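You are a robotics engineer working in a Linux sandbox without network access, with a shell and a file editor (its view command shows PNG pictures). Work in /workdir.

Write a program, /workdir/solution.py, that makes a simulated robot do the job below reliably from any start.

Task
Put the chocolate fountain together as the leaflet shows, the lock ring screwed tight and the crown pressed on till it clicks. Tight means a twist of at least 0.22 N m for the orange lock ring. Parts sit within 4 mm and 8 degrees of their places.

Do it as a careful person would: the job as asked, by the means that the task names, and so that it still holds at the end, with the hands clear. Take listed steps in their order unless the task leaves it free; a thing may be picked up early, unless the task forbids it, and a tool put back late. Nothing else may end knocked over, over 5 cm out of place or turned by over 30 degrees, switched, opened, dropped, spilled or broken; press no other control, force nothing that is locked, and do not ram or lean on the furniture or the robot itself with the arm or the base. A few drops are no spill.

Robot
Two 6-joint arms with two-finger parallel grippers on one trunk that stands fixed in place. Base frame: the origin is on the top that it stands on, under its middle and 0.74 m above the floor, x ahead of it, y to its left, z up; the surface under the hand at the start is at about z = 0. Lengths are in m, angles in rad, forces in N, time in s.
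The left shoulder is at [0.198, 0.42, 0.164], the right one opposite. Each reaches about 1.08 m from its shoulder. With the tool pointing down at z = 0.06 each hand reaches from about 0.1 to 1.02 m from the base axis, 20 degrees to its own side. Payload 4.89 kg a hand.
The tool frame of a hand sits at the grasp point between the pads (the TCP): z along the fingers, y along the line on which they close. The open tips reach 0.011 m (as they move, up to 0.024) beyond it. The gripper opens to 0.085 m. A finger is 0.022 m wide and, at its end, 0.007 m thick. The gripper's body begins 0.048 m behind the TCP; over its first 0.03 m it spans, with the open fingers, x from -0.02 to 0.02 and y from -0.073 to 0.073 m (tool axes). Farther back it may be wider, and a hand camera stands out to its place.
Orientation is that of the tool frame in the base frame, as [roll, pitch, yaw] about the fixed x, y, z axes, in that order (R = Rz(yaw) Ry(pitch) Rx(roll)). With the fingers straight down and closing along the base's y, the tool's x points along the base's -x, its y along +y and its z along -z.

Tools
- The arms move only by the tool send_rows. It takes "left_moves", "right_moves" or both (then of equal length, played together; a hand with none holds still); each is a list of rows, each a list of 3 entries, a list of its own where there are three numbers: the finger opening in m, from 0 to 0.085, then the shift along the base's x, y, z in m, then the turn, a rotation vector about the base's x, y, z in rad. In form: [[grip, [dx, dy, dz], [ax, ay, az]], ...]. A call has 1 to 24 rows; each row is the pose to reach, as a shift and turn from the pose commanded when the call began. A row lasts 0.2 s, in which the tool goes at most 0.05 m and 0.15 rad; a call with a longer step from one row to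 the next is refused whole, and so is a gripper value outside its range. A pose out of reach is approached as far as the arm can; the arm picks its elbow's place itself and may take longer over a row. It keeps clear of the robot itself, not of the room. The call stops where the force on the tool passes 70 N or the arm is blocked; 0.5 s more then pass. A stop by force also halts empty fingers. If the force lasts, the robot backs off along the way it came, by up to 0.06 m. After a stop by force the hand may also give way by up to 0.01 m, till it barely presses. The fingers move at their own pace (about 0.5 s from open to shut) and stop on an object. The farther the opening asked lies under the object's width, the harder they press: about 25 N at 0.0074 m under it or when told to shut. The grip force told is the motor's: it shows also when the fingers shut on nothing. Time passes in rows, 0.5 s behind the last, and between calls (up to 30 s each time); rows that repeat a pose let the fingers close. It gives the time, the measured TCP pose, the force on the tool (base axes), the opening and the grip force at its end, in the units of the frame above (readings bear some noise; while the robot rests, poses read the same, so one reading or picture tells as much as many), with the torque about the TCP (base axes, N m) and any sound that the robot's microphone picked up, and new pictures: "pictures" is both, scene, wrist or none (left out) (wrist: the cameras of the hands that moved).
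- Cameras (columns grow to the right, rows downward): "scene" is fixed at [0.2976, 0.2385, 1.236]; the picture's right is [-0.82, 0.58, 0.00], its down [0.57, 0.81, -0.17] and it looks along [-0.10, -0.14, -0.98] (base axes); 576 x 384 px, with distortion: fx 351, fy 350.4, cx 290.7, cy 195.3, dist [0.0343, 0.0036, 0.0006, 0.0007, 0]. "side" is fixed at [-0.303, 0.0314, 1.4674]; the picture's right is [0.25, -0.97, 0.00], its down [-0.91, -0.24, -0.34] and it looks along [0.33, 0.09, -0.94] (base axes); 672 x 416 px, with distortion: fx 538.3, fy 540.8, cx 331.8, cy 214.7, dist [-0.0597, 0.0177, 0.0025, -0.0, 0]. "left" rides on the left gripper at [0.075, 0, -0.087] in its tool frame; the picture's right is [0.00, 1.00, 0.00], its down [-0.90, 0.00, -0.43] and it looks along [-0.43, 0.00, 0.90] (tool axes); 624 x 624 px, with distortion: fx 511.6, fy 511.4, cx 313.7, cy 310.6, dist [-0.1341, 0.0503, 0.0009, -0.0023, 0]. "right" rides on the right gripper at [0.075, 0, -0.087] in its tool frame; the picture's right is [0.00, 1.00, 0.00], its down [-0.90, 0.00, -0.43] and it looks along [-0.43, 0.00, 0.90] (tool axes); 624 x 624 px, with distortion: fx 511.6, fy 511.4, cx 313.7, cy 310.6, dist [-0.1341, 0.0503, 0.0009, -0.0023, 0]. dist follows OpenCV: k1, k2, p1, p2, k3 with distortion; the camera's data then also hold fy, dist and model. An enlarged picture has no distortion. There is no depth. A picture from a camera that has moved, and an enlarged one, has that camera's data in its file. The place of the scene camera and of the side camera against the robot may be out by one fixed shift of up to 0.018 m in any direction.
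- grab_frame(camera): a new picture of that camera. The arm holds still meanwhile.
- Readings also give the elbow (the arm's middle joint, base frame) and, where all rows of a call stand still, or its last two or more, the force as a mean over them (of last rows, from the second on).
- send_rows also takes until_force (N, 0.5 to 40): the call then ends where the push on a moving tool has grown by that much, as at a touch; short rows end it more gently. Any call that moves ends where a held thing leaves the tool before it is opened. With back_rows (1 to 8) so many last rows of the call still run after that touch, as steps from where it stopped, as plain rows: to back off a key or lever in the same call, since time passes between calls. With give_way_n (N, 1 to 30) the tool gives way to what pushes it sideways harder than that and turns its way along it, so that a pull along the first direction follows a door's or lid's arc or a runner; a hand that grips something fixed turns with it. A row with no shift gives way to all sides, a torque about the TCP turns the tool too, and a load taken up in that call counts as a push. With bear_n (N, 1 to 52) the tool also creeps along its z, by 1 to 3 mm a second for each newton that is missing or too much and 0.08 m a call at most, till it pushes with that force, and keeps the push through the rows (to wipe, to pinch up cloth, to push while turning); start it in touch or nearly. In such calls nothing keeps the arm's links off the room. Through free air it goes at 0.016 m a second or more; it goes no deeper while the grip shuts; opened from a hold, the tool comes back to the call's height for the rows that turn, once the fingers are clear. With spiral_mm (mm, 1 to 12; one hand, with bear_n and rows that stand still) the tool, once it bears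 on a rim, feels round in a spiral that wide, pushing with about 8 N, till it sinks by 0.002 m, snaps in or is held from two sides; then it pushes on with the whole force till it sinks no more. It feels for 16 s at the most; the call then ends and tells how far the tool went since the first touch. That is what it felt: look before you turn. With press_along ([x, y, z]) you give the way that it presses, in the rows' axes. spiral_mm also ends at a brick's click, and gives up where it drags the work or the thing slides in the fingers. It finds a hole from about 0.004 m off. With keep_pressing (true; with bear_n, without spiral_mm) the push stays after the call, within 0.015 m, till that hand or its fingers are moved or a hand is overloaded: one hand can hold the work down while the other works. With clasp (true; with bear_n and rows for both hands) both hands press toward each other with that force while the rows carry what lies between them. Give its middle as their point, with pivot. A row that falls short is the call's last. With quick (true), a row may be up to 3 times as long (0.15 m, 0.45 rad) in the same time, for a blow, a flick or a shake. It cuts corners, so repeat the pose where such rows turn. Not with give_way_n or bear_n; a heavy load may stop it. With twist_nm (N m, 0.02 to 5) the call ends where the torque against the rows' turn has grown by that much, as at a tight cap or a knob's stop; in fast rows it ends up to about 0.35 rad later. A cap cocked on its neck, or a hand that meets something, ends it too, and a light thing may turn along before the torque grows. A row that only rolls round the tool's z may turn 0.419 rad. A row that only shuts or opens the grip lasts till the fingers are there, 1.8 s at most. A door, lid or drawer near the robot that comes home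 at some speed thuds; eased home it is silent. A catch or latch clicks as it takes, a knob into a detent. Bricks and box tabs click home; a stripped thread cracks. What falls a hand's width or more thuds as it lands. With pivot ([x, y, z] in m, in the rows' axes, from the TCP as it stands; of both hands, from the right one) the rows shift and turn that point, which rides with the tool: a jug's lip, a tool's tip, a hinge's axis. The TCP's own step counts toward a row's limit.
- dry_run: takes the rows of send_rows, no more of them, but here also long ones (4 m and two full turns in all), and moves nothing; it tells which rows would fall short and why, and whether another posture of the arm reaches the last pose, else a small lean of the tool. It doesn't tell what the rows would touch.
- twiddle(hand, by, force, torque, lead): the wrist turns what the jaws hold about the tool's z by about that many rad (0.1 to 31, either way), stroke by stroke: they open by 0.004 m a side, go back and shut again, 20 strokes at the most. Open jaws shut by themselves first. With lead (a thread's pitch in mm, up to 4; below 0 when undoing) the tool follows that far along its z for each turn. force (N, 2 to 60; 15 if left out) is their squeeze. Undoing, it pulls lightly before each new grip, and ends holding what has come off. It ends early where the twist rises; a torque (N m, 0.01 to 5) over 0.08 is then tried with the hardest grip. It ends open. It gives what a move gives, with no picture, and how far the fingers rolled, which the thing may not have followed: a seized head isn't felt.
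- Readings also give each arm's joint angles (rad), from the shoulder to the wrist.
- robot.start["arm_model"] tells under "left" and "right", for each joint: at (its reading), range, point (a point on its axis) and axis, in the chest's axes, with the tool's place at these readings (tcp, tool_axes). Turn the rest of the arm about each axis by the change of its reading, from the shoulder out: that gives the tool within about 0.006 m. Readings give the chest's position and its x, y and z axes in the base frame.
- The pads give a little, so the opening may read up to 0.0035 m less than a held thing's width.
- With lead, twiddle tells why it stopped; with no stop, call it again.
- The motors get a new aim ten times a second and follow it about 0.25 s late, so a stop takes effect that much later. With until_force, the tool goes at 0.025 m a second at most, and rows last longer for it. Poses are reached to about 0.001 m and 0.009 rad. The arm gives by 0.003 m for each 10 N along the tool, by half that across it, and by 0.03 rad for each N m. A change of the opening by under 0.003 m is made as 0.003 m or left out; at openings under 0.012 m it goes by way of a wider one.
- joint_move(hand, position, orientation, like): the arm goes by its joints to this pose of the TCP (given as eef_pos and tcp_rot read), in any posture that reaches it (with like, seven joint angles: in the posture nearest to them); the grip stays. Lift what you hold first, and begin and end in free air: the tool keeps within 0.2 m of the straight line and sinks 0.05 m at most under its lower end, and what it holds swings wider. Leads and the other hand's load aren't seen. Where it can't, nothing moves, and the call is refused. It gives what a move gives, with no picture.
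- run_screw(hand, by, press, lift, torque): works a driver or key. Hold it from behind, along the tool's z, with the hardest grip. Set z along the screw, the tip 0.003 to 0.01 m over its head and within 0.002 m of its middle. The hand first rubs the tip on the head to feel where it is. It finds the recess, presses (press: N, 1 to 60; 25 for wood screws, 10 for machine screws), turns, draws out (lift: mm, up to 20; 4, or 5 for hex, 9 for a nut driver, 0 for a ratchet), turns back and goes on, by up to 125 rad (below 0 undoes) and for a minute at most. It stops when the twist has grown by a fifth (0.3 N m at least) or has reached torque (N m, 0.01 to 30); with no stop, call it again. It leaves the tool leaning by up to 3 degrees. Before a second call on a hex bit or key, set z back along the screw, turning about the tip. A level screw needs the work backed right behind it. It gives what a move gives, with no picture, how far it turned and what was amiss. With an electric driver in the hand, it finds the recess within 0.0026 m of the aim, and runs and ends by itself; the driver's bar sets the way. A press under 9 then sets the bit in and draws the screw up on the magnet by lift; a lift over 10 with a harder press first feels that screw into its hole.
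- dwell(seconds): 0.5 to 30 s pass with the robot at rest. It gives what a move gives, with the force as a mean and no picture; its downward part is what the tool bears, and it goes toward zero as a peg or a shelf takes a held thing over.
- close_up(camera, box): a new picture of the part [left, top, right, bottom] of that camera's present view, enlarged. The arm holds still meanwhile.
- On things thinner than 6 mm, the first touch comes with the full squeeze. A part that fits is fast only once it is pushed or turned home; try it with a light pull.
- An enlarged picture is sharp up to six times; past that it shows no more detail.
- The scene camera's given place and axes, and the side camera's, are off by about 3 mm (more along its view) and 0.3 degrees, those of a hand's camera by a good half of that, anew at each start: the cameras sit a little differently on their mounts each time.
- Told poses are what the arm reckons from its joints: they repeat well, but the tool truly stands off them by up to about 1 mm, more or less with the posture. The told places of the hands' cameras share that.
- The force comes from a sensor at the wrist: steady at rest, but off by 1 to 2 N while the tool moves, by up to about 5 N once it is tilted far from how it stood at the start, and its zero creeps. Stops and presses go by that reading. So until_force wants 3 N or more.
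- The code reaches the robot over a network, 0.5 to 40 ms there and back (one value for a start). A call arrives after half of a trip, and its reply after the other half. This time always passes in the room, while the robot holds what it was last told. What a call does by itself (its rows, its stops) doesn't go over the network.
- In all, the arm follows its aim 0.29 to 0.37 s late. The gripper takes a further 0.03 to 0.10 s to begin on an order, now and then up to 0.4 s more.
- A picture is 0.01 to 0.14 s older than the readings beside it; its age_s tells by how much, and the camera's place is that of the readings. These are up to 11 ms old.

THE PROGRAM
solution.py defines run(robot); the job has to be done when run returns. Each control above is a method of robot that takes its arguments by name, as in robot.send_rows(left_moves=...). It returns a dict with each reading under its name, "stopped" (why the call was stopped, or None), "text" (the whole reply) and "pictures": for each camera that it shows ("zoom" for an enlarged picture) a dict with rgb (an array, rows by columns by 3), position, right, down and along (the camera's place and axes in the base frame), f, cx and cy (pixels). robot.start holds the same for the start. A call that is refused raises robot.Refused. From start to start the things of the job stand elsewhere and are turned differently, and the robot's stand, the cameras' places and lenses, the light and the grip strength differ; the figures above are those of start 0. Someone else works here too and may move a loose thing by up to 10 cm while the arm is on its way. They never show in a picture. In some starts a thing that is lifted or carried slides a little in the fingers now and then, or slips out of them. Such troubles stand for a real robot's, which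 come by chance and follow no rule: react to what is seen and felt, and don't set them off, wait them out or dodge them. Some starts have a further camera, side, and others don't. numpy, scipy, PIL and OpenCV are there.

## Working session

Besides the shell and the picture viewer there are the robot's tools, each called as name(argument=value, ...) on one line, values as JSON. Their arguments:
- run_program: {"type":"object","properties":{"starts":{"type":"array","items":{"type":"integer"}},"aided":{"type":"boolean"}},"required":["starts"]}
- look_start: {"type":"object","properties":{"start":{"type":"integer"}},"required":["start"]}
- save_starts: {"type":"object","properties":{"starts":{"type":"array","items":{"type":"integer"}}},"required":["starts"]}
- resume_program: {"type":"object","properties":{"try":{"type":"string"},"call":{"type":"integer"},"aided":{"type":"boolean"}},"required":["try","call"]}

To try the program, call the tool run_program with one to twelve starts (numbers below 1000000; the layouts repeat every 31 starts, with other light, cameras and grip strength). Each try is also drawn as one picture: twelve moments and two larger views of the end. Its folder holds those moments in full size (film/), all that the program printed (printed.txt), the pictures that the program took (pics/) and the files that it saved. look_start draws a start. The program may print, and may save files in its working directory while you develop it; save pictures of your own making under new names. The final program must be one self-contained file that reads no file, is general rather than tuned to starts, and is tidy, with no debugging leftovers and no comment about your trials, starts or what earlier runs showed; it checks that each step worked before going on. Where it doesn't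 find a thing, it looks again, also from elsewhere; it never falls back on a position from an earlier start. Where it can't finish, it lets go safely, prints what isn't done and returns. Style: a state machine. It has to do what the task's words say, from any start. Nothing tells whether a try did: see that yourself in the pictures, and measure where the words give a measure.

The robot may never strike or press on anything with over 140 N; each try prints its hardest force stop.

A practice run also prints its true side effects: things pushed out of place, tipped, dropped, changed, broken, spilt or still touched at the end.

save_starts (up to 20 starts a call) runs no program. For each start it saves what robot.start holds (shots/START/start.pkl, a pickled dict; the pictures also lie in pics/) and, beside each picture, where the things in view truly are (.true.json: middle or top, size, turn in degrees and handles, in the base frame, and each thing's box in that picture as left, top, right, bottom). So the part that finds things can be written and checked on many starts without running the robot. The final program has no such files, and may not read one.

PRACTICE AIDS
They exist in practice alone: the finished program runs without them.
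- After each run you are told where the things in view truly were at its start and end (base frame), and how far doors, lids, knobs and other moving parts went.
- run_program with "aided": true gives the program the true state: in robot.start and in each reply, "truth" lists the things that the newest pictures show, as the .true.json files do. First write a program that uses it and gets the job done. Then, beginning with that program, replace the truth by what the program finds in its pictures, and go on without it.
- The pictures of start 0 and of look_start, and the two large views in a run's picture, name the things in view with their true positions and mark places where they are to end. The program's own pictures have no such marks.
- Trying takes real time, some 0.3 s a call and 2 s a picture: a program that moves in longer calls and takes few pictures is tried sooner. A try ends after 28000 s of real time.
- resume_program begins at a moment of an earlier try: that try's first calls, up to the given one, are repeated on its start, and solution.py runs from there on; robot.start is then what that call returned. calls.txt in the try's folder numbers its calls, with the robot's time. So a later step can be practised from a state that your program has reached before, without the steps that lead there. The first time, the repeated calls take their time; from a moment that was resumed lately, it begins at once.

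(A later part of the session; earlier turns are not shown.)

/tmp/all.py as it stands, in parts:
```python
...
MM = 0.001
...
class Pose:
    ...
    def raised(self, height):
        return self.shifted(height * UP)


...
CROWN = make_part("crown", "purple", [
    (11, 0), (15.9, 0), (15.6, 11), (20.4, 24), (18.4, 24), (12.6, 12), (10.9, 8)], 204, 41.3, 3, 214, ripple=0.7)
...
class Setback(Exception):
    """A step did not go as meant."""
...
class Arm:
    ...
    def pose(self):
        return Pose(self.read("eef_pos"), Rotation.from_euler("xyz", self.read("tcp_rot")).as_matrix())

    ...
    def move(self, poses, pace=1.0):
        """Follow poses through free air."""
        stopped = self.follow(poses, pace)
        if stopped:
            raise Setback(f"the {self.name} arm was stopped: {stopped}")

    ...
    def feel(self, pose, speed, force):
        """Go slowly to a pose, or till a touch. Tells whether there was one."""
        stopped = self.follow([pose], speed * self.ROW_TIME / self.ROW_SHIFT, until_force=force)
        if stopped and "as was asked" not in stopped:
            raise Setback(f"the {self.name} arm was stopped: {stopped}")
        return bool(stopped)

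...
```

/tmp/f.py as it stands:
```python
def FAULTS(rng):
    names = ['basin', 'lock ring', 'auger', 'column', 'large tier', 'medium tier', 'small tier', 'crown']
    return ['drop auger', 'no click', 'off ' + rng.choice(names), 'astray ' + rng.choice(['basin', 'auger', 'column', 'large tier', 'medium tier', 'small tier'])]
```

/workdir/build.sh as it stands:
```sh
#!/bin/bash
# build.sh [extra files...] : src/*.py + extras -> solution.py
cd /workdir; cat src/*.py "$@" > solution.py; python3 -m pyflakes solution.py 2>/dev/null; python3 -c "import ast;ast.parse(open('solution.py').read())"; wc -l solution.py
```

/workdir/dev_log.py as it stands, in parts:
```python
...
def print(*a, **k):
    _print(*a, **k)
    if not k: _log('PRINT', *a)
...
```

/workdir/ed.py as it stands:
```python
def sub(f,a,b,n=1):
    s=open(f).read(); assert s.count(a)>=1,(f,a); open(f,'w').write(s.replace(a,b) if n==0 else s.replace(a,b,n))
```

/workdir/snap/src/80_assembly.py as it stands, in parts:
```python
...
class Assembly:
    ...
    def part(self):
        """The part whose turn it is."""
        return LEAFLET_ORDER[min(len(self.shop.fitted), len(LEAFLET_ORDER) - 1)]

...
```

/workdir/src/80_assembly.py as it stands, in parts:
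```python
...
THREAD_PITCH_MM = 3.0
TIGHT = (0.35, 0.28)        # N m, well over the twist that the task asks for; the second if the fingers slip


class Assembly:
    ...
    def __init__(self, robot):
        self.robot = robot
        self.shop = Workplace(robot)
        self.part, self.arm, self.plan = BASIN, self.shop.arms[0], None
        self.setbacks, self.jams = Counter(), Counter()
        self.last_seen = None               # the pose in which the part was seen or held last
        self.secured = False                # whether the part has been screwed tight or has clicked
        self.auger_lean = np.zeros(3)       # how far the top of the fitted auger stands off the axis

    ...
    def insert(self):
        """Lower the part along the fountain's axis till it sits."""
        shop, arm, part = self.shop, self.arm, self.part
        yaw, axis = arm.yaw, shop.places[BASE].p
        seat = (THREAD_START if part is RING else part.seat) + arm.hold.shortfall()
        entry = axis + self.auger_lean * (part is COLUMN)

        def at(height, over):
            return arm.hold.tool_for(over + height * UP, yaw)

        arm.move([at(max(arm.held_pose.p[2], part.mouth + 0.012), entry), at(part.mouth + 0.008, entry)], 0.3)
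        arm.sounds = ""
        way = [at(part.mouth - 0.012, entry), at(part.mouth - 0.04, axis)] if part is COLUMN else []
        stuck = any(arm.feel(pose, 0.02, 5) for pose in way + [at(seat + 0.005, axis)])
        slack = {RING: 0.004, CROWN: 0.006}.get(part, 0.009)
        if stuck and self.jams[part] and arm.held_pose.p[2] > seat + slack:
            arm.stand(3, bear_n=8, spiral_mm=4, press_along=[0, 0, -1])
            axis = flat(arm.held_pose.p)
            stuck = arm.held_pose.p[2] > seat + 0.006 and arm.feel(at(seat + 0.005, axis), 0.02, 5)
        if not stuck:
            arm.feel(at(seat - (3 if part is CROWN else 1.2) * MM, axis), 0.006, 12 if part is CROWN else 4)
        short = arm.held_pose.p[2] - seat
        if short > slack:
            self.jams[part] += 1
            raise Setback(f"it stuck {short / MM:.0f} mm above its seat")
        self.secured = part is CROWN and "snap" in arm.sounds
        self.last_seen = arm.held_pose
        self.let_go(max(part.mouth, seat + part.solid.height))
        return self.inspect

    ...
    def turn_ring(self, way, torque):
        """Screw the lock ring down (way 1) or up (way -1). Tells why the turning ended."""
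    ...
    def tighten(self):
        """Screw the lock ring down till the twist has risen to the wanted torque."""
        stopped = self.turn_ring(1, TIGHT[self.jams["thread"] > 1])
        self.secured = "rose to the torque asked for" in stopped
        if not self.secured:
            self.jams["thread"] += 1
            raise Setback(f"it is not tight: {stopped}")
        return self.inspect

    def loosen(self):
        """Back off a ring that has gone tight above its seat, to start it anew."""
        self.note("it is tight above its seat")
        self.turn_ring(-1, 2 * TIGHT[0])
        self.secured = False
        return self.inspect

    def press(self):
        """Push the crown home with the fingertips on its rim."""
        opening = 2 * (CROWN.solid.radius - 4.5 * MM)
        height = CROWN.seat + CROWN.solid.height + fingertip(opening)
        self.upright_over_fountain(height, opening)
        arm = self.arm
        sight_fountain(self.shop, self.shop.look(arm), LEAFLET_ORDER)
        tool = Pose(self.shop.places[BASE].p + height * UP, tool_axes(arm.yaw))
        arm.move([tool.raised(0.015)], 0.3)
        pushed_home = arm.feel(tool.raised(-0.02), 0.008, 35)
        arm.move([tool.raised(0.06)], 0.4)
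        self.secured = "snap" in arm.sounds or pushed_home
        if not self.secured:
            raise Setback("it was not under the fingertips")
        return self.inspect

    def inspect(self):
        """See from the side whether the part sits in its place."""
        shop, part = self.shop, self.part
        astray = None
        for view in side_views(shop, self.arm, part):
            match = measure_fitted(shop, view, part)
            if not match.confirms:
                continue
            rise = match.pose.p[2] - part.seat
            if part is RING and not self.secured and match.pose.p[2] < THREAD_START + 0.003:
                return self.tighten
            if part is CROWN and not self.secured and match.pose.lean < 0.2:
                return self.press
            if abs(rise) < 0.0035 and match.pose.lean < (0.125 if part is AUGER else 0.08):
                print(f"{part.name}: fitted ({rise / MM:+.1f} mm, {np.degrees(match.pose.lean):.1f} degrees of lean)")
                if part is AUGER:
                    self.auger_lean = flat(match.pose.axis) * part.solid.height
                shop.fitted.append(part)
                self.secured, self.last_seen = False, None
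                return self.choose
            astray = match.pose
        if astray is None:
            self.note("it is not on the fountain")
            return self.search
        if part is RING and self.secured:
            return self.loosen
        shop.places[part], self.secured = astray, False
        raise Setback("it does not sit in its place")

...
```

```bash
cd /workdir && grep -n "== insert crown" -A32 runs/028_start381/log.txt | cut -c1-260
```

```text
339:== insert crown t=559.6 call=190 cpu=100 
340-  191 t=561.9  r6 [0,[-15.8,-27.1,-12.3]]  -> [326.4,131.9,248.7] [3.047,-0.152,-2.077] F[-0.1,0.4,0.4] M[-0.02,-0.01,0.0] w0.04 g35.0  
341-  192 t=563.8  r6 [0,[0.7,0.4,-13.3]] {'until_force': 5} -> [327.2,132.4,234.7] [3.051,-0.16,-2.077] F[-0.4,0.3,0.2] M[-0.01,0.0,0.01] w0.04 g34.8  
342-  193 t=566.3  r9 [0,[-0.1,-0.1,-7.3]] {'until_force': 12} -> [327.7,132.9,230.3] [3.041,-0.16,-2.075] F[-0.9,-0.2,7.0] M[-0.06,0.01,0.0] w0.04 g35.2  
343-  194 t=567.9  r2 [65,[0.0,0.0,0.0]]  -> [327.7,133.0,230.6] [3.041,-0.16,-2.075] F[-0.3,0.3,0.0] M[-0.02,-0.04,0.01] w0.0656 g0.1  
344-  195 t=569.8  r6 [65,[0.0,0.0,60.0]]  -> [327.4,131.5,287.7] [3.041,-0.16,-2.075] F[0.2,0.1,-0.5] M[0.0,0.03,-0.02] w0.0656 g0.0  
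345-== inspect crown t=569.8 call=195 cpu=100 
346-  196 t=572.9  r12 [65,[-1.9,-77.9,78.2]]  -> [325.1,54.4,365.6] [-3.14,0.583,-1.572] F[0.3,0.2,-2.2] M[0.15,0.01,0.03] w0.0656 g0.1  
347-  197 t=573.8  r1 [65,[0.0,0.0,0.0]] {'pictures': 'wrist'} -> [325.2,54.5,365.5] [3.141,0.581,-1.574] F[0.3,0.2,-2.0] M[0.14,0.01,0.03] w0.0656 g0.1  
348-   fit#62 match_fountain fountain e=0.77 c=0.72 d=0.33 p=[325. 130.   0.] moved=[-0.1  0.6  0. ] lean=0.0 
349-   fit#63 measure_fitted crown e=0.84 c=0.85 d=0.56 p=[325.2 129.9 205.2] moved=[0.1 0.5 1.2] lean=0.3 
350-== press crown t=573.8 call=197 cpu=101 
351-  198 t=577.5  r12 [32,[-0.2,75.5,-54.2]]  -> [325.4,129.7,311.8] [3.14,0.002,-2.353] F[-0.2,-0.2,-0.3] M[0.04,-0.04,0.0] w0.0316 g0.2  
352-  199 t=578.4  r1 [32,[0.0,0.0,0.0]] {'pictures': 'wrist'} -> [325.3,129.7,311.6] [3.14,0.004,-2.351] F[-0.3,-0.1,-0.1] M[0.02,-0.04,0.0] w0.0316 g0.1  
353-   fit#64 match_fountain fountain e=0.80 c=0.67 d=0.24 p=[325.4 129.7  -0.2] moved=[ 0.4 -0.3 -0.2] lean=0.0 
354-  200 t=580.6  r6 [32,[0.1,-0.0,-45.3]]  -> [325.4,129.8,266.5] [3.14,0.004,-2.351] F[-0.7,-0.1,-0.4] M[0.02,-0.11,0.0] w0.0316 g0.1  
355-  201 t=584.1  r14 [32,[0.0,-0.1,-17.6]] {'until_force': 35} -> [325.7,130.4,251.7] [-3.14,-0.001,-2.351] F[-1.1,-0.6,6.3] M[0.02,-0.03,0.0] w0.0316 g0.5  {'heard': 'snap'}
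356-  202 t=587.2  r14 [32,[-0.3,-0.7,-20.4]] {'until_force': 35} -> [325.8,129.4,252.0] [-3.141,0.004,-2.353] F[-0.1,-0.7,1.5] M[-0.01,-0.13,0.0] w0.028 g0.6 stopped in row 13 (right hand): the force on the tool changed by as much as was asked; the commanded 
357-  203 t=589.0  r6 [32,[-0.4,0.3,59.3]]  -> [324.8,129.2,310.5] [3.141,-0.008,-2.353] F[-0.1,-0.3,-0.9] M[0.05,0.0,-0.02] w0.032 g0.1  
358-== inspect crown t=589.0 call=203 cpu=101 
359-  204 t=591.5  r9 [32,[-64.8,-37.8,55.4]]  -> [260.1,91.3,366.4] [-3.14,0.581,-2.618] F[-1.3,-0.5,-1.5] M[0.12,-0.29,-0.01] w0.032 g0.0  
360-  205 t=592.4  r1 [32,[0.0,0.0,0.0]] {'pictures': 'wrist'} -> [260.0,91.5,366.3] [-3.14,0.58,-2.618] F[-1.0,-0.6,-1.5] M[0.12,-0.26,0.01] w0.032 g0.1  
361-   fit#65 match_fountain fountain e=0.80 c=0.64 d=0.34 p=[325.3 129.6  -0. ] moved=[-0.2 -0.1 -0. ] lean=0.0 
362-   fit#66 measure_fitted crown e=0.79 c=0.80 d=0.57 p=[324.7 129.1 204.7] moved=[-0.7 -0.6  0.7] lean=0.1 
363-PRINT crown: fitted, +0.7 mm and 0.1 degrees off its seat
364-== choose crown t=592.4 call=205 cpu=102 
365-== finish crown t=592.4 call=205 cpu=102 
366-  206 t=594.6  r4 [32,[-0.1,-0.2,-61.0]]  -> [260.0,90.6,305.1] [-3.14,0.58,-2.618] F[-1.0,-0.6,-1.2] M[0.1,-0.23,0.01] w0.032 g0.1  
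367-  207 t=595.4  r1 [32,[0.0,0.0,0.0]] {'pictures': 'wrist'} -> [260.0,90.7,305.4] [-3.14,0.58,-2.618] F[-1.0,-0.7,-1.0] M[0.1,-0.23,0.03] w0.032 g0.2  
368-   fit#67 match_fountain fountain e=0.80 c=0.47 d=0.26 p=[325.2 129.6  -0.2] moved=[-0.1  0.  -0.2] lean=0.0 
369-  208 t=599.2  r13 [32,[228.3,-227.8,95.3]]  -> [487.9,-137.0,400.4] [-3.07,0.342,-3.042] F[-1.6,-0.6,-0.9] M[0.05,-0.27,0.04] w0.032 g0.1  
370-  209 t=602.5  r13 [32,[-4.7,-415.7,8.2]]  -> [483.1,-551.9,408.6] [-3.138,-0.005,2.534] F[-0.1,0.2,-0.6] M[-0.01,-0.01,0.0] w0.032 g0.1  
371-PRINT The fountain is put together.
```

```bash
cd /workdir && python3 - <<'E'
from ed import sub
f='src/80_assembly.py'
sub(f,'''        self.secured = False                # whether the part has been screwed tight or has clicked
''','''        self.secured = None                 # how the lock ring or the crown has been made fast, once it has
''')
sub(f,'''        self.secured = part is CROWN and "snap" in arm.sounds
''','''        self.secured = "clicked home" if part is CROWN and "snap" in arm.sounds else None
''')
sub(f,'''        stopped = self.turn_ring(1, TIGHT[self.jams["thread"] > 1])
        self.secured = "rose to the torque asked for" in stopped
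        if not self.secured:
            self.jams["thread"] += 1
            raise Setback(f"it is not tight: {stopped}")
        return self.inspect
''','''        torque = TIGHT[self.jams["thread"] > 1]
        stopped = self.turn_ring(1, torque)
        if "rose to the torque asked for" not in stopped:
            self.jams["thread"] += 1
            raise Setback(f"it is not tight: {stopped}")
        self.secured = f"screwed tight with {torque} N m"
        return self.inspect
''')
sub(f,'''        self.turn_ring(-1, 2 * TIGHT[0])
        self.secured = False
''','''        self.turn_ring(-1, 2 * TIGHT[0])
        self.secured = None
''')
sub(f,'''        """Push the crown home with the fingertips on its rim."""
''','''        """Push the crown with the fingertips on its rim, till it clicks or is felt to be home already."""
''')
sub(f,'''        pushed_home = arm.feel(tool.raised(-0.02), 0.008, 35)
        arm.move([tool.raised(0.06)], 0.4)
        self.secured = "snap" in arm.sounds or pushed_home
        if not self.secured:
            raise Setback("it was not under the fingertips")
        return self.inspect
''','''        arm.sounds = ""
        home = any(arm.feel(tool.raised(-depth), 0.008, HOME_PUSH) or "snap" in arm.sounds for depth in (0.004, 0.02))
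        arm.move([tool.raised(0.06)], 0.4)
        if not home:
            raise Setback("it was not under the fingertips")
        self.secured = "clicked home" if "snap" in arm.sounds else f"pushed home with {HOME_PUSH} N"
        return self.inspect
''')
sub(f,'''the second if the fingers slip
''','''the second if the fingers slip
HOME_PUSH = 35              # N, more than any push fit takes
''')
sub(f,'''                print(f"{part.name}: fitted ({rise / MM:+.1f} mm, {np.degrees(match.pose.lean):.1f} degrees of lean)")
''','''                print(f"{part.name}: {self.secured or 'fitted'}, {rise / MM:+.1f} mm from its seat, "
                      f"leaning by {np.degrees(match.pose.lean):.1f} degrees")
''')
sub(f,'''                self.secured, self.last_seen = False, None
''','''                self.secured = self.last_seen = None
''')
sub(f,'''        shop.places[part], self.secured = astray, False
''','''        shop.places[part], self.secured = astray, None
''')
E
grep -n "secured" src/*.py dev_fault.py; cat dev_fault.py
```

```text
src/80_assembly.py:31:        self.secured = None                 # how the lock ring or the crown has been made fast, once it has
src/80_assembly.py:215:        self.secured = "clicked home" if part is CROWN and "snap" in arm.sounds else None
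src/80_assembly.py:261:        self.secured = f"screwed tight with {torque} N m"
src/80_assembly.py:268:        self.secured = None
src/80_assembly.py:285:        self.secured = "clicked home" if "snap" in arm.sounds else f"pushed home with {HOME_PUSH} N"
src/80_assembly.py:297:            if part is RING and not self.secured and match.pose.p[2] < THREAD_START + 0.003:
src/80_assembly.py:299:            if part is CROWN and not self.secured and match.pose.lean < 0.2:
src/80_assembly.py:302:                print(f"{part.name}: {self.secured or 'fitted'}, {rise / MM:+.1f} mm from its seat, "
src/80_assembly.py:307:                self.secured = self.last_seen = None
src/80_assembly.py:313:        if part is RING and self.secured:
src/80_assembly.py:315:        shop.places[part], self.secured = astray, None
dev_fault.py:40:        if part is RING and _once('loosen'): self.shop.fitted.pop(); self.secured = True; self.last_seen = self.shop.places[BASE]; return self.loosen


# ======== fault injection (dev only)
_FA = {}
def _once(key):
    if key in _FA.get('todo', ()): _FA['todo'].remove(key); _print('INJECT', key, 'call', _R[0].n); return True
_grasp = Assembly.grasp
def _grasp2(self):
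    nxt = _grasp(self); arm, part, rng = self.arm, self.part, _FA['rng']
    if _once('drop ' + part.name):
        shop = self.shop; here = arm.held_pose.p; ch = Chooser(shop, part)
        spots = ch.free_spots(0.05); spot = spots[np.argmin(length(spots - flat(here)))]
        lo, hi = {AUGER: (0.1, 0.3), COLUMN: (0.1, 0.4), CROWN: (0.8, 1.2), RING: (0.9, 1.2)}.get(part, (0, 0.1))
        goals = []
        for _ in range(200):
            tool = arm.hold.tool_for(np.zeros(3), rng.uniform(0, 6.3)); R = turn(rng.choice([-1, 1]) * rng.uniform(lo, hi) * tool.R[:, 1])
            goals.append(Pose(spot + rng.uniform(.06, .14) * UP, R).carry(tool))
        goals = [g for g, c in zip(goals, shop.planner(arm).clearance_of(goals)) if c > 0.01][:10]
        try: shop.travel(arm, goals)
        except Setback: _print('no way to drop'); return nxt
        arm.set_grip(self.plan.grip.opening); arm.stand(3); arm.set_grip(0)
        raise Setback('injected slip')
    return nxt
_grasp2.__name__ = 'grasp'; Assembly.grasp = _grasp2
_feel = Arm.feel
def _feel2(self, pose, speed, force):
    if force == 12 and _once('no click'): return True
    return _feel(self, pose, speed, force)
Arm.feel = _feel2
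_insert = Assembly.insert
def _insert2(self):
    if _once('off ' + self.part.name):
        self.shop.places[BASE] = self.shop.places[BASE].shifted(3.5 * MM * circle(7)[_FA['rng'].integers(7)])
    return _insert(self)
_insert2.__name__ = 'insert'; Assembly.insert = _insert2
_inspect = Assembly.inspect
def _inspect2(self):
    part = self.part; nxt = _inspect(self)
    if part in self.shop.fitted:
        if part is RING and _once('loosen'): self.shop.fitted.pop(); self.secured = True; self.last_seen = self.shop.places[BASE]; return self.loosen
        if _once('astray ' + part.name):
            self.shop.fitted.pop(); self.shop.places[part] = self.last_seen = self.shop.places[BASE].raised(part.seat); raise Setback('injected astray')
    return nxt
_inspect2.__name__ = 'inspect'; Assembly.inspect = _inspect2
_run2 = run
def run(robot):
    _FA['rng'] = rng = np.random.default_rng(int(robot.start['pictures']['left']['rgb'].sum()))
    _FA['todo'] = FAULTS(rng); _print(_FA['todo']); _run2(robot)
```

```bash
cd /workdir && echo "def FAULTS(rng): return ['no click', 'drop auger']" > /tmp/f.py && ./build.sh dev_log.py dev_fault.py /tmp/f.py
```

```text
2381 solution.py
```

run_program(starts=[23,24,25,27,28,30], aided=true)

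```text
start 23: the program ran to its end; ended at 634 s after 237 calls; force stops 0; side effects: none; picture: runs/031_start23/film.png
truly, at the start (base frame, m): fountain base middle [0.285, 0.125, 0.046], turned -90.0 degrees; fountain basin middle [0.265, 0.342, 0.016], turned -97.0 degrees; white auger middle [0.432, -0.071, 0.082], turned -83.0 degrees; fountain column middle [0.532, 0.065, 0.071], turned -81.0 degrees; large tier middle [0.268, -0.049, 0.018], turned -86.0 degrees; medium tier middle [0.459, -0.206, 0.017], turned 54.0 degrees; small tier middle [0.255, -0.254, 0.015], turned 140.0 degrees; orange lock ring middle [0.15, 0.55, 0.007], turned 79.0 degrees; purple crown middle [0.462, 0.237, 0.012], turned 112.0 degrees; leaflet middle [0.672, 0.126, 0.133], turned -91.0 degrees; milk pan middle [0.68, -0.41, 0.049], turned -90.0 degrees; drying block middle [0.428, -0.035, 0.015], turned -83.0 degrees
truly, at the end (base frame, m): fountain base middle [0.284, 0.127, 0.046], turned -96.0 degrees; fountain basin middle [0.285, 0.127, 0.071], turned -148.0 degrees; white auger middle [0.284, 0.127, 0.134], turned 100.0 degrees; fountain column middle [0.284, 0.127, 0.143], turned -65.0 degrees; large tier middle [0.284, 0.127, 0.121], turned -71.0 degrees; medium tier middle [0.284, 0.127, 0.154], turned 99.0 degrees; small tier middle [0.284, 0.127, 0.184], turned -175.0 degrees; orange lock ring middle [0.284, 0.127, 0.084], turned -55.0 degrees; purple crown middle [0.284, 0.127, 0.216], turned 106.0 degrees
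['no click', 'drop auger']
basin: fitted, +0.2 mm from its seat, leaning by 0.1 degrees
lock ring: screwed tight with 0.35 N m, -0.4 mm from its seat, leaning by 0.8 degrees
INJECT drop auger call 79
auger: injected slip
auger: fitted, -0.3 mm from its seat, leaning by 0.2 degrees
column: fitted, +0.2 mm from its seat, leaning by 0.1 degrees
large tier: fitted, +0.7 mm from its seat, leaning by 0.8 degrees
medium tier: fitted, +0.7 mm from its seat, leaning by 0.4 degrees
small tier: fitted, +0.7 mm from its seat, leaning by 0.4 degrees
crown: it is not where it was
INJECT no click call 223
crown: clicked home, +0.6 mm from its seat, leaning by 0.2 degrees
The fountain is put together.

start 24: the program ran to its end; ended at 671 s after 246 calls; force stops 0; side effects: none; picture: runs/031_start24/film.png
truly, at the start (base frame, m): fountain base middle [0.343, 0.022, 0.046], turned -92.0 degrees; fountain basin middle [0.376, 0.241, 0.016], turned 149.0 degrees; white auger middle [0.502, -0.208, 0.082], turned -73.0 degrees; fountain column middle [0.468, 0.07, 0.071], turned 84.0 degrees; large tier middle [0.339, -0.16, 0.018], turned -108.0 degrees; medium tier middle [0.334, -0.374, 0.017], turned -17.0 degrees; small tier middle [0.047, -0.253, 0.015], turned 50.0 degrees; orange lock ring middle [0.318, 0.406, 0.007], turned 95.0 degrees; purple crown middle [0.245, 0.405, 0.012], turned 59.0 degrees; leaflet middle [0.652, -0.028, 0.133], turned -90.0 degrees; milk pan middle [0.68, -0.51, 0.049], turned -90.0 degrees; drying block middle [0.492, -0.174, 0.015], turned -73.0 degrees
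truly, at the end (base frame, m): fountain base middle [0.343, 0.022, 0.046], turned -98.0 degrees; fountain basin middle [0.343, 0.022, 0.071], turned 112.0 degrees; white auger middle [0.343, 0.023, 0.134], turned -112.0 degrees; fountain column middle [0.343, 0.023, 0.143], turned 70.0 degrees; large tier middle [0.343, 0.023, 0.121], turned -108.0 degrees; medium tier middle [0.343, 0.023, 0.154], turned 42.0 degrees; small tier middle [0.343, 0.023, 0.184], turned 22.0 degrees; orange lock ring middle [0.343, 0.022, 0.084], turned 18.0 degrees; purple crown middle [0.343, 0.023, 0.216], turned -15.0 degrees
['no click', 'drop auger']
basin: fitted, +0.2 mm from its seat, leaning by 0.0 degrees
lock ring: screwed tight with 0.35 N m, -0.6 mm from its seat, leaning by 0.9 degrees
INJECT drop auger call 78
auger: injected slip
auger: fitted, +0.3 mm from its seat, leaning by 0.3 degrees
column: fitted, -0.2 mm from its seat, leaning by 0.1 degrees
large tier: fitted, +0.4 mm from its seat, leaning by 0.2 degrees
medium tier: fitted, +0.4 mm from its seat, leaning by 0.4 degrees
small tier: it is not where it was
small tier: fitted, +0.8 mm from its seat, leaning by 0.1 degrees
INJECT no click call 232
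crown: clicked home, +0.3 mm from its seat, leaning by 0.1 degrees
The fountain is put together.

start 25: the program ran to its end; ended at 506 s after 160 calls; force stops 0; side effects: none; picture: runs/031_start25/film.png
truly, at the start (base frame, m): fountain base middle [0.31, 0.128, 0.046], turned 80.0 degrees; fountain basin middle [0.288, 0.344, 0.016], turned -166.0 degrees; white auger middle [0.507, -0.035, 0.082], turned -63.0 degrees; fountain column middle [0.474, -0.114, 0.071], turned 3.0 degrees; large tier middle [0.234, -0.104, 0.018], turned 5.0 degrees; medium tier middle [0.372, -0.325, 0.017], turned 67.0 degrees; small tier middle [0.105, -0.256, 0.015], turned -155.0 degrees; orange lock ring middle [0.133, 0.231, 0.007], turned 7.0 degrees; purple crown middle [0.514, 0.442, 0.012], turned 59.0 degrees; drying block middle [0.49, -0.003, 0.015], turned -63.0 degrees; leaflet middle [0.708, 0.058, 0.133], turned -90.0 degrees; milk pan middle [0.68, -0.41, 0.049], turned -90.0 degrees
truly, at the end (base frame, m): fountain base middle [0.308, 0.129, 0.046], turned 70.0 degrees; fountain basin middle [0.308, 0.129, 0.071], turned 139.0 degrees; white auger middle [0.434, -0.171, 0.008], turned 163.0 degrees; fountain column middle [0.474, -0.114, 0.071], turned 3.0 degrees; large tier middle [0.234, -0.104, 0.018], turned 5.0 degrees; medium tier middle [0.372, -0.325, 0.017], turned 67.0 degrees; small tier middle [0.105, -0.256, 0.015], turned -155.0 degrees; orange lock ring middle [0.308, 0.129, 0.084], turned -13.0 degrees; purple crown middle [0.514, 0.442, 0.012], turned 59.0 degrees
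['no click', 'drop auger']
basin: fitted, +0.4 mm from its seat, leaning by 0.1 degrees
lock ring: screwed tight with 0.35 N m, -0.5 mm from its seat, leaning by 0.8 degrees
INJECT drop auger call 76
auger: injected slip
auger: no arm can bring it to the fountain from where it was seen
auger: no arm can bring it to the fountain from where it was seen
auger: no arm can bring it to the fountain from where it was seen
auger: no arm can bring it to the fountain from where it was seen
auger: no arm can bring it to the fountain from where it was seen
auger: no arm can bring it to the fountain from where it was seen
auger: no arm can bring it to the fountain from where it was seen
auger: no arm can bring it to the fountain from where it was seen
auger: no arm can bring it to the fountain from where it was seen
auger: no arm can bring it to the fountain from where it was seen
auger: no arm can bring it to the fountain from where it was seen
auger: no arm can bring it to the fountain from where it was seen
Not done: auger, column, large tier, medium tier, small tier, crown

start 27: the program ran to its end; ended at 656 s after 245 calls; force stops 0; side effects: none; picture: runs/031_start27/film.png
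truly, at the start (base frame, m): fountain base middle [0.26, 0.131, 0.046], turned -102.0 degrees; fountain basin middle [0.226, 0.336, 0.016], turned 88.0 degrees; white auger middle [0.472, -0.009, 0.082], turned -84.0 degrees; fountain column middle [0.361, 0.324, 0.071], turned -41.0 degrees; large tier middle [0.26, -0.081, 0.018], turned 177.0 degrees; medium tier middle [0.367, -0.255, 0.017], turned 173.0 degrees; small tier middle [0.125, -0.245, 0.015], turned 110.0 degrees; orange lock ring middle [0.13, 0.537, 0.007], turned 26.0 degrees; purple crown middle [0.421, 0.486, 0.012], turned -5.0 degrees; leaflet middle [0.629, 0.008, 0.133], turned -89.0 degrees; drying block middle [0.469, 0.027, 0.015], turned -84.0 degrees; milk pan middle [0.68, -0.41, 0.049], turned -90.0 degrees
truly, at the end (base frame, m): fountain base middle [0.259, 0.131, 0.046], turned -105.0 degrees; fountain basin middle [0.259, 0.132, 0.071], turned 41.0 degrees; white auger middle [0.258, 0.131, 0.134], turned 178.0 degrees; fountain column middle [0.259, 0.131, 0.143], turned -86.0 degrees; large tier middle [0.259, 0.131, 0.121], turned -164.0 degrees; medium tier middle [0.259, 0.131, 0.154], turned -176.0 degrees; small tier middle [0.259, 0.131, 0.184], turned 80.0 degrees; orange lock ring middle [0.259, 0.131, 0.084], turned -122.0 degrees; purple crown middle [0.259, 0.131, 0.216], turned -77.0 degrees
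['no click', 'drop auger']
basin: fitted, -0.5 mm from its seat, leaning by 0.1 degrees
lock ring: screwed tight with 0.35 N m, -0.2 mm from its seat, leaning by 0.6 degrees
INJECT drop auger call 78
auger: injected slip
auger: fitted, -0.2 mm from its seat, leaning by 0.3 degrees
column: fitted, +0.1 mm from its seat, leaning by 0.2 degrees
large tier: the left arm was stopped: stopped in row 7 (left hand): the held thing left the tool; the commanded pose is now the measured one
large tier: fitted, -0.2 mm from its seat, leaning by 0.2 degrees
medium tier: fitted, -0.0 mm from its seat, leaning by 0.3 degrees
small tier: fitted, +1.1 mm from its seat, leaning by 0.5 degrees
INJECT no click call 231
crown: clicked home, +0.2 mm from its seat, leaning by 0.2 degrees
The fountain is put together.

start 28: the program ran to its end; ended at 607 s after 235 calls; force stops 0; side effects: none; picture: runs/031_start28/film.png
truly, at the start (base frame, m): fountain base middle [0.372, 0.188, 0.046], turned 110.0 degrees; fountain basin middle [0.247, 0.511, 0.016], turned 94.0 degrees; white auger middle [0.431, -0.108, 0.082], turned -88.0 degrees; fountain column middle [0.525, -0.005, 0.071], turned 39.0 degrees; large tier middle [0.246, -0.025, 0.018], turned -119.0 degrees; medium tier middle [0.445, -0.244, 0.017], turned 131.0 degrees; small tier middle [0.224, -0.183, 0.015], turned -176.0 degrees; orange lock ring middle [0.202, 0.246, 0.007], turned -165.0 degrees; purple crown middle [0.515, 0.299, 0.012], turned -46.0 degrees; drying block middle [0.429, -0.072, 0.015], turned -88.0 degrees; leaflet middle [0.691, 0.211, 0.133], turned -84.0 degrees; milk pan middle [0.68, -0.41, 0.049], turned -90.0 degrees
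truly, at the end (base frame, m): fountain base middle [0.371, 0.189, 0.046], turned 101.0 degrees; fountain basin middle [0.371, 0.189, 0.071], turned 11.0 degrees; white auger middle [0.371, 0.189, 0.134], turned 18.0 degrees; fountain column middle [0.37, 0.189, 0.143], turned 54.0 degrees; large tier middle [0.37, 0.189, 0.121], turned -89.0 degrees; medium tier middle [0.37, 0.189, 0.154], turned 161.0 degrees; small tier middle [0.37, 0.189, 0.184], turned -145.0 degrees; orange lock ring middle [0.371, 0.189, 0.084], turned 179.0 degrees; purple crown middle [0.37, 0.189, 0.216], turned -60.0 degrees
['no click', 'drop auger']
basin: fitted, -0.2 mm from its seat, leaning by 0.2 degrees
lock ring: screwed tight with 0.35 N m, -1.3 mm from its seat, leaning by 0.9 degrees
INJECT drop auger call 79
auger: injected slip
auger: fitted, -0.8 mm from its seat, leaning by 0.1 degrees
column: fitted, +0.2 mm from its seat, leaning by 0.5 degrees
large tier: fitted, +0.2 mm from its seat, leaning by 0.5 degrees
medium tier: fitted, +0.1 mm from its seat, leaning by 0.5 degrees
small tier: fitted, +0.8 mm from its seat, leaning by 0.8 degrees
INJECT no click call 221
crown: clicked home, -0.2 mm from its seat, leaning by 0.2 degrees
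The fountain is put together.

start 30: the program ran to its end; ended at 548 s after 211 calls; force stops 0; side effects: none; picture: runs/031_start30/film.png
truly, at the start (base frame, m): fountain base middle [0.343, 0.207, 0.046], turned -93.0 degrees; fountain basin middle [0.306, 0.449, 0.016], turned -120.0 degrees; white auger middle [0.45, -0.041, 0.082], turned -114.0 degrees; fountain column middle [0.512, 0.232, 0.071], turned 4.0 degrees; large tier middle [0.246, 0.033, 0.018], turned 165.0 degrees; medium tier middle [0.472, -0.199, 0.017], turned 88.0 degrees; small tier middle [0.288, -0.173, 0.015], turned -148.0 degrees; orange lock ring middle [0.46, 0.691, 0.007], turned 40.0 degrees; purple crown middle [0.491, 0.4, 0.012], turned -129.0 degrees; leaflet middle [0.678, 0.247, 0.133], turned -81.0 degrees; drying block middle [0.465, -0.008, 0.015], turned -114.0 degrees; milk pan middle [0.68, -0.31, 0.049], turned -90.0 degrees
truly, at the end (base frame, m): fountain base middle [0.342, 0.207, 0.046], turned -101.0 degrees; fountain basin middle [0.342, 0.208, 0.071], turned 172.0 degrees; white auger middle [0.342, 0.208, 0.134], turned 139.0 degrees; fountain column middle [0.342, 0.207, 0.143], turned -11.0 degrees; large tier middle [0.342, 0.207, 0.121], turned -166.0 degrees; medium tier middle [0.342, 0.207, 0.154], turned 119.0 degrees; small tier middle [0.342, 0.207, 0.184], turned -103.0 degrees; orange lock ring middle [0.342, 0.207, 0.084], turned -37.0 degrees; purple crown middle [0.342, 0.207, 0.216], turned -159.0 degrees
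['no click', 'drop auger']
basin: fitted, +0.2 mm from its seat, leaning by 0.0 degrees
lock ring: screwed tight with 0.35 N m, -0.1 mm from its seat, leaning by 0.8 degrees
INJECT drop auger call 75
auger: injected slip
auger: fitted, +0.9 mm from its seat, leaning by 0.5 degrees
column: fitted, -0.5 mm from its seat, leaning by 0.2 degrees
large tier: it is not where it was
large tier: fitted, +1.1 mm from its seat, leaning by 0.7 degrees
medium tier: fitted, +1.2 mm from its seat, leaning by 0.5 degrees
small tier: fitted, +1.4 mm from its seat, leaning by 1.0 degrees
INJECT no click call 197
crown: clicked home, +0.5 mm from its seat, leaning by 0.4 degrees
The fountain is put together.
```

```bash
cd /workdir && cat t_d.py; cat t_plan.py; cat dev.py | head -40; grep -n "places\|locate_resting auger" runs/031_start25/log.txt | tail -4 | cut -c1-520
```

```text
"""given lying auger poses: layout x y heading_deg"""
from t_c import *
def go(job):
    k,x,y,h=job;part=AUGER;w=shop_for(k)
    for a in w.arms+w.arms[:1]: w.choose_berths();w.park(a)
    w=w.foreseen(part);a=np.radians(h);pose=part.solid.lying(np.array([np.cos(a),np.sin(a),0]));w.places[part]=pose.shifted(np.array([x,y,0])-flat(pose.outward(.0755*UP)));line=str(job)+f' leaflet {w.leaflet.inward(w.places[part].outward([[0,0,0],[0,0,.15]]))[:,:2].round(3).tolist()}';t0=time.time()
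    for step in range(5):
        try: plan=next_plan(w)
        except Setback: line+=' NONE';break
        line+=f' | {plan.arm.name[0]} {tilt(plan.tool.R)}>{tilt(plan.put.R)} w{plan.grip.width:.3f} {plan.spot if plan.spot is None else plan.spot[:2].round(2)}'
        if plan.spot is None: break
        w.places[part]=plan.put.carry(plan.grip.hold.pose)
    print(line,f'{time.time()-t0:.0f}s',flush=True)
if __name__=='__main__':
    jobs=[]
    for s in (2,4,5,13,7,3):
        F=[f for f in pickle.load(open(f'runs/026_start{s}/fits.pkl','rb')) if f['name']=='auger' and f['truth'] and f['truth']['tilt']>45]
        f=F[-1];p=Pose(*f['pose']);c=p.outward(.0755*UP);jobs.append((s,*c[:2].round(3).tolist(),round(np.degrees(np.arctan2(p.axis[1],p.axis[0])))))
    Pool(2).map(go,jobs,1)
"""plans for every part of every layout, from the truth; argv: [m<seed>] layouts  (m: the target is moved 4-10 cm before it is taken)"""
from dev import *;load('60')
import fake
from multiprocessing import Pool
P={p.name:p for p in LEAFLET_ORDER}
A=pickle.load(open('allT.pkl','rb'))
def shop_for(k):
    T=A[k];f=fake.Fake(k,Kinematics);w=Workplace(f);w.table.bare[:]=True
    for n,t in T.items():
        if n in NAMES:
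            p=P[NAMES[n]];c=np.array([*t['centre'][:2],0])
            w.places[p]=Pose(c+t['foot_top_z'][0]*UP) if not t['tilt'] else p.solid.lying(np.array([.44,-.9,0])).shifted(c)
    if k==17:w.places[RING]=Pose(np.array([.129,.564,0]))
    l=T['leaflet'];R=turn(np.radians(l['yaw']+90)*UP);w.leaflet=Pose(np.array([*l['centre'][:2],0])-R@[.0965,0,0],R)
    for n in ('drying block','milk pan','leaflet'):
        if n not in T: continue
        t=T[n];q=Pose(np.array([*t['centre'][:2],0]),turn(np.radians(t['yaw'])*UP)).inward(w.table.points)
        w.table.bare&=~((abs(q[...,0])<t['size'][0]/2)&(abs(q[...,1])<t['size'][1]/2))
    w.bounds=np.array([[-1,-.75],[.78,.84]])
    return w
def displace(w,part,rng):
    if part is AUGER or w.places[part].p[2]>0.003 or w.places[part].lean>1: return
    for _ in range(100):
        a=rng.uniform(0,6.3);p=w.places[part].p+rng.uniform(.04,.1)*np.array([np.cos(a),np.sin(a),0]);r=part.solid.radius
        posts=np.vstack([w.posts([part]),[[.06,.42,.08,0],[.06,-.42,.08,0],[0,0,.06,0]]])
        if (length(posts[:,:2]-p[:2])-posts[:,2]).min()>r+.015 and p[0]>0 and -.55<p[1]<.7 and w.table.at(w.table.bare,p+(r+.015)*circle(12)).all():
            w.places[part]=Pose(p);return
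def one(job):
    k,seed=job
    w=shop_for(k);line=f'{k:2d}';t0=time.time();rng=np.random.default_rng([k,seed or 0]);moved=set()
    for a in w.arms+w.arms[:1]: w.choose_berths();w.park(a)
    while len(w.fitted)<9:
        turn_of=LEAFLET_ORDER[len(w.fitted)]
        if os.environ.get('PUT') and turn_of not in moved and turn_of.name[:3]==os.environ['PUT'].split()[0]: w.places[turn_of]=Pose(np.array([*map(float,os.environ['PUT'].split()[1:]),0]));moved.add(turn_of)
        if seed and turn_of not in moved: displace(w,turn_of,rng);moved.add(turn_of)
        try: plan=next_plan(w)
        except Setback as e: line+=f' | {turn_of.name[:3]} NONE {w.places[turn_of].p[:2].round(3)}';w.places.pop(turn_of);w.fitted.append(turn_of);continue
        part=plan.grip.part;c=Chooser(w,part)
        a=plan.arm;a.calibrated=True;w.park(w.other(a));a.set_grip(plan.grip.opening);w.travel(a,[plan.tool.raised(HOVER)])
        cost=c.take_costs(a,plan.grip,w.places[part])[1].min();a.move([plan.tool.shifted(c.lift(w.places[part])[-1])]);del w.places[part];a.hold=plan.grip.hold
        poses,costs=c.put_costs(a,a.hold,plan.spot);o=np.argsort(costs);up=HOVER if plan.spot is not None else part.mouth+.02-poses[0].carry(a.hold.pose).p[2]
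        a.set_grip(plan.grip.width);w.travel(a,[poses[i].raised(up) for i in o if costs[i]<9]);a.hold=None
        tilt=np.degrees(np.arctan2(plan.grip.tool.axis[0],-plan.grip.tool.axis[2]))
        b=np.degrees(w.berths[w.other(a)][0])
        line+=f' | {part.name[:3]} {a.name[0]}{tilt:+3.0f}'+(f' {cost:.1f}/{costs.min():.1f}' if cost+costs.min()>.9 else '')+(f' b{b:.0f}' if abs(b+50)>1 else '')+('' if plan.spot is None else f' via {plan.spot[:2].round(2)}')
        if plan.spot is None: w.fitted.append(part)
        else: w.places[part]=Pose(plan.spot)
    if not seed or 'NONE' in line or 'via' in line or os.environ.get('V'): print(line,f'{time.time()-t0:.0f}s',seed or '',flush=True)
def safe(job):
    try: one(job)
    except Exception as e:
        import traceback;print(job,'EXC',traceback.format_exc()[-400:])
if __name__=='__main__':
    seeds=[int(a[1:]) for a in sys.argv[1:] if a[0]=='m'] or [None]
    Pool(2).map(safe,[(k,s) for s in seeds for k in [int(a) for a in sys.argv[1:] if a[0]!='m'] or range(31)],1)
"""dev helpers: load the sources"""
import glob,pickle,sys,time,os
def load(upto="99"):
    g=sys._getframe(1).f_globals
    for f in sorted(glob.glob('/workdir/src/*.py')):
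        if os.path.basename(f)[:2]<=upto: exec(compile(open(f).read(),f,'exec'),g)
NAMES={'fountain base':'base','fountain basin':'basin','orange lock ring':'lock ring','white auger':'auger','fountain column':'column','large tier':'large tier','medium tier':'medium tier','small tier':'small tier','purple crown':'crown'}
281:   places {'medium tier': [372, -325, 0], 'small tier': [105, -256, 0], 'large tier': [234, -103, 0], 'base': [308, 129, 0], 'crown': [514, 447, 0], 'column': [475, -114, 0], 'auger': [456, -100, 8]} leaflet (array([0.61, 0.07, 0.  ]), array([1.  , 0.04])) bounds [[-1.0, -0.72], [0.83, 0.85]]
292:   fit#50 locate_resting auger e=0.71 c=0.97 d=0.32 p=[ 456.5 -100.3    7.9] moved=[-0.2 -0.3  0. ] lean=90.0 true_err [ 0.4 -1.2 -0.1] tilt 90
293:   fit#51 locate_resting auger e=0.53 c=0.88 d=0.39 p=[ 411.7 -244.     7.9] moved=[-0.8 -0.2 -0. ] lean=90.0 true_err [ 0.6 -1.3 -0.1] tilt 90
294:   places {'medium tier': [372, -325, 0], 'small tier': [105, -256, 0], 'large tier': [234, -103, 0], 'base': [308, 129, 0], 'crown': [514, 447, 0], 'column': [475, -114, 0], 'auger': [457, -100, 8]} leaflet (array([0.61, 0.07, 0.  ]), array([1.  , 0.04])) bounds [[-1.0, -0.72], [0.83, 0.85]]
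```

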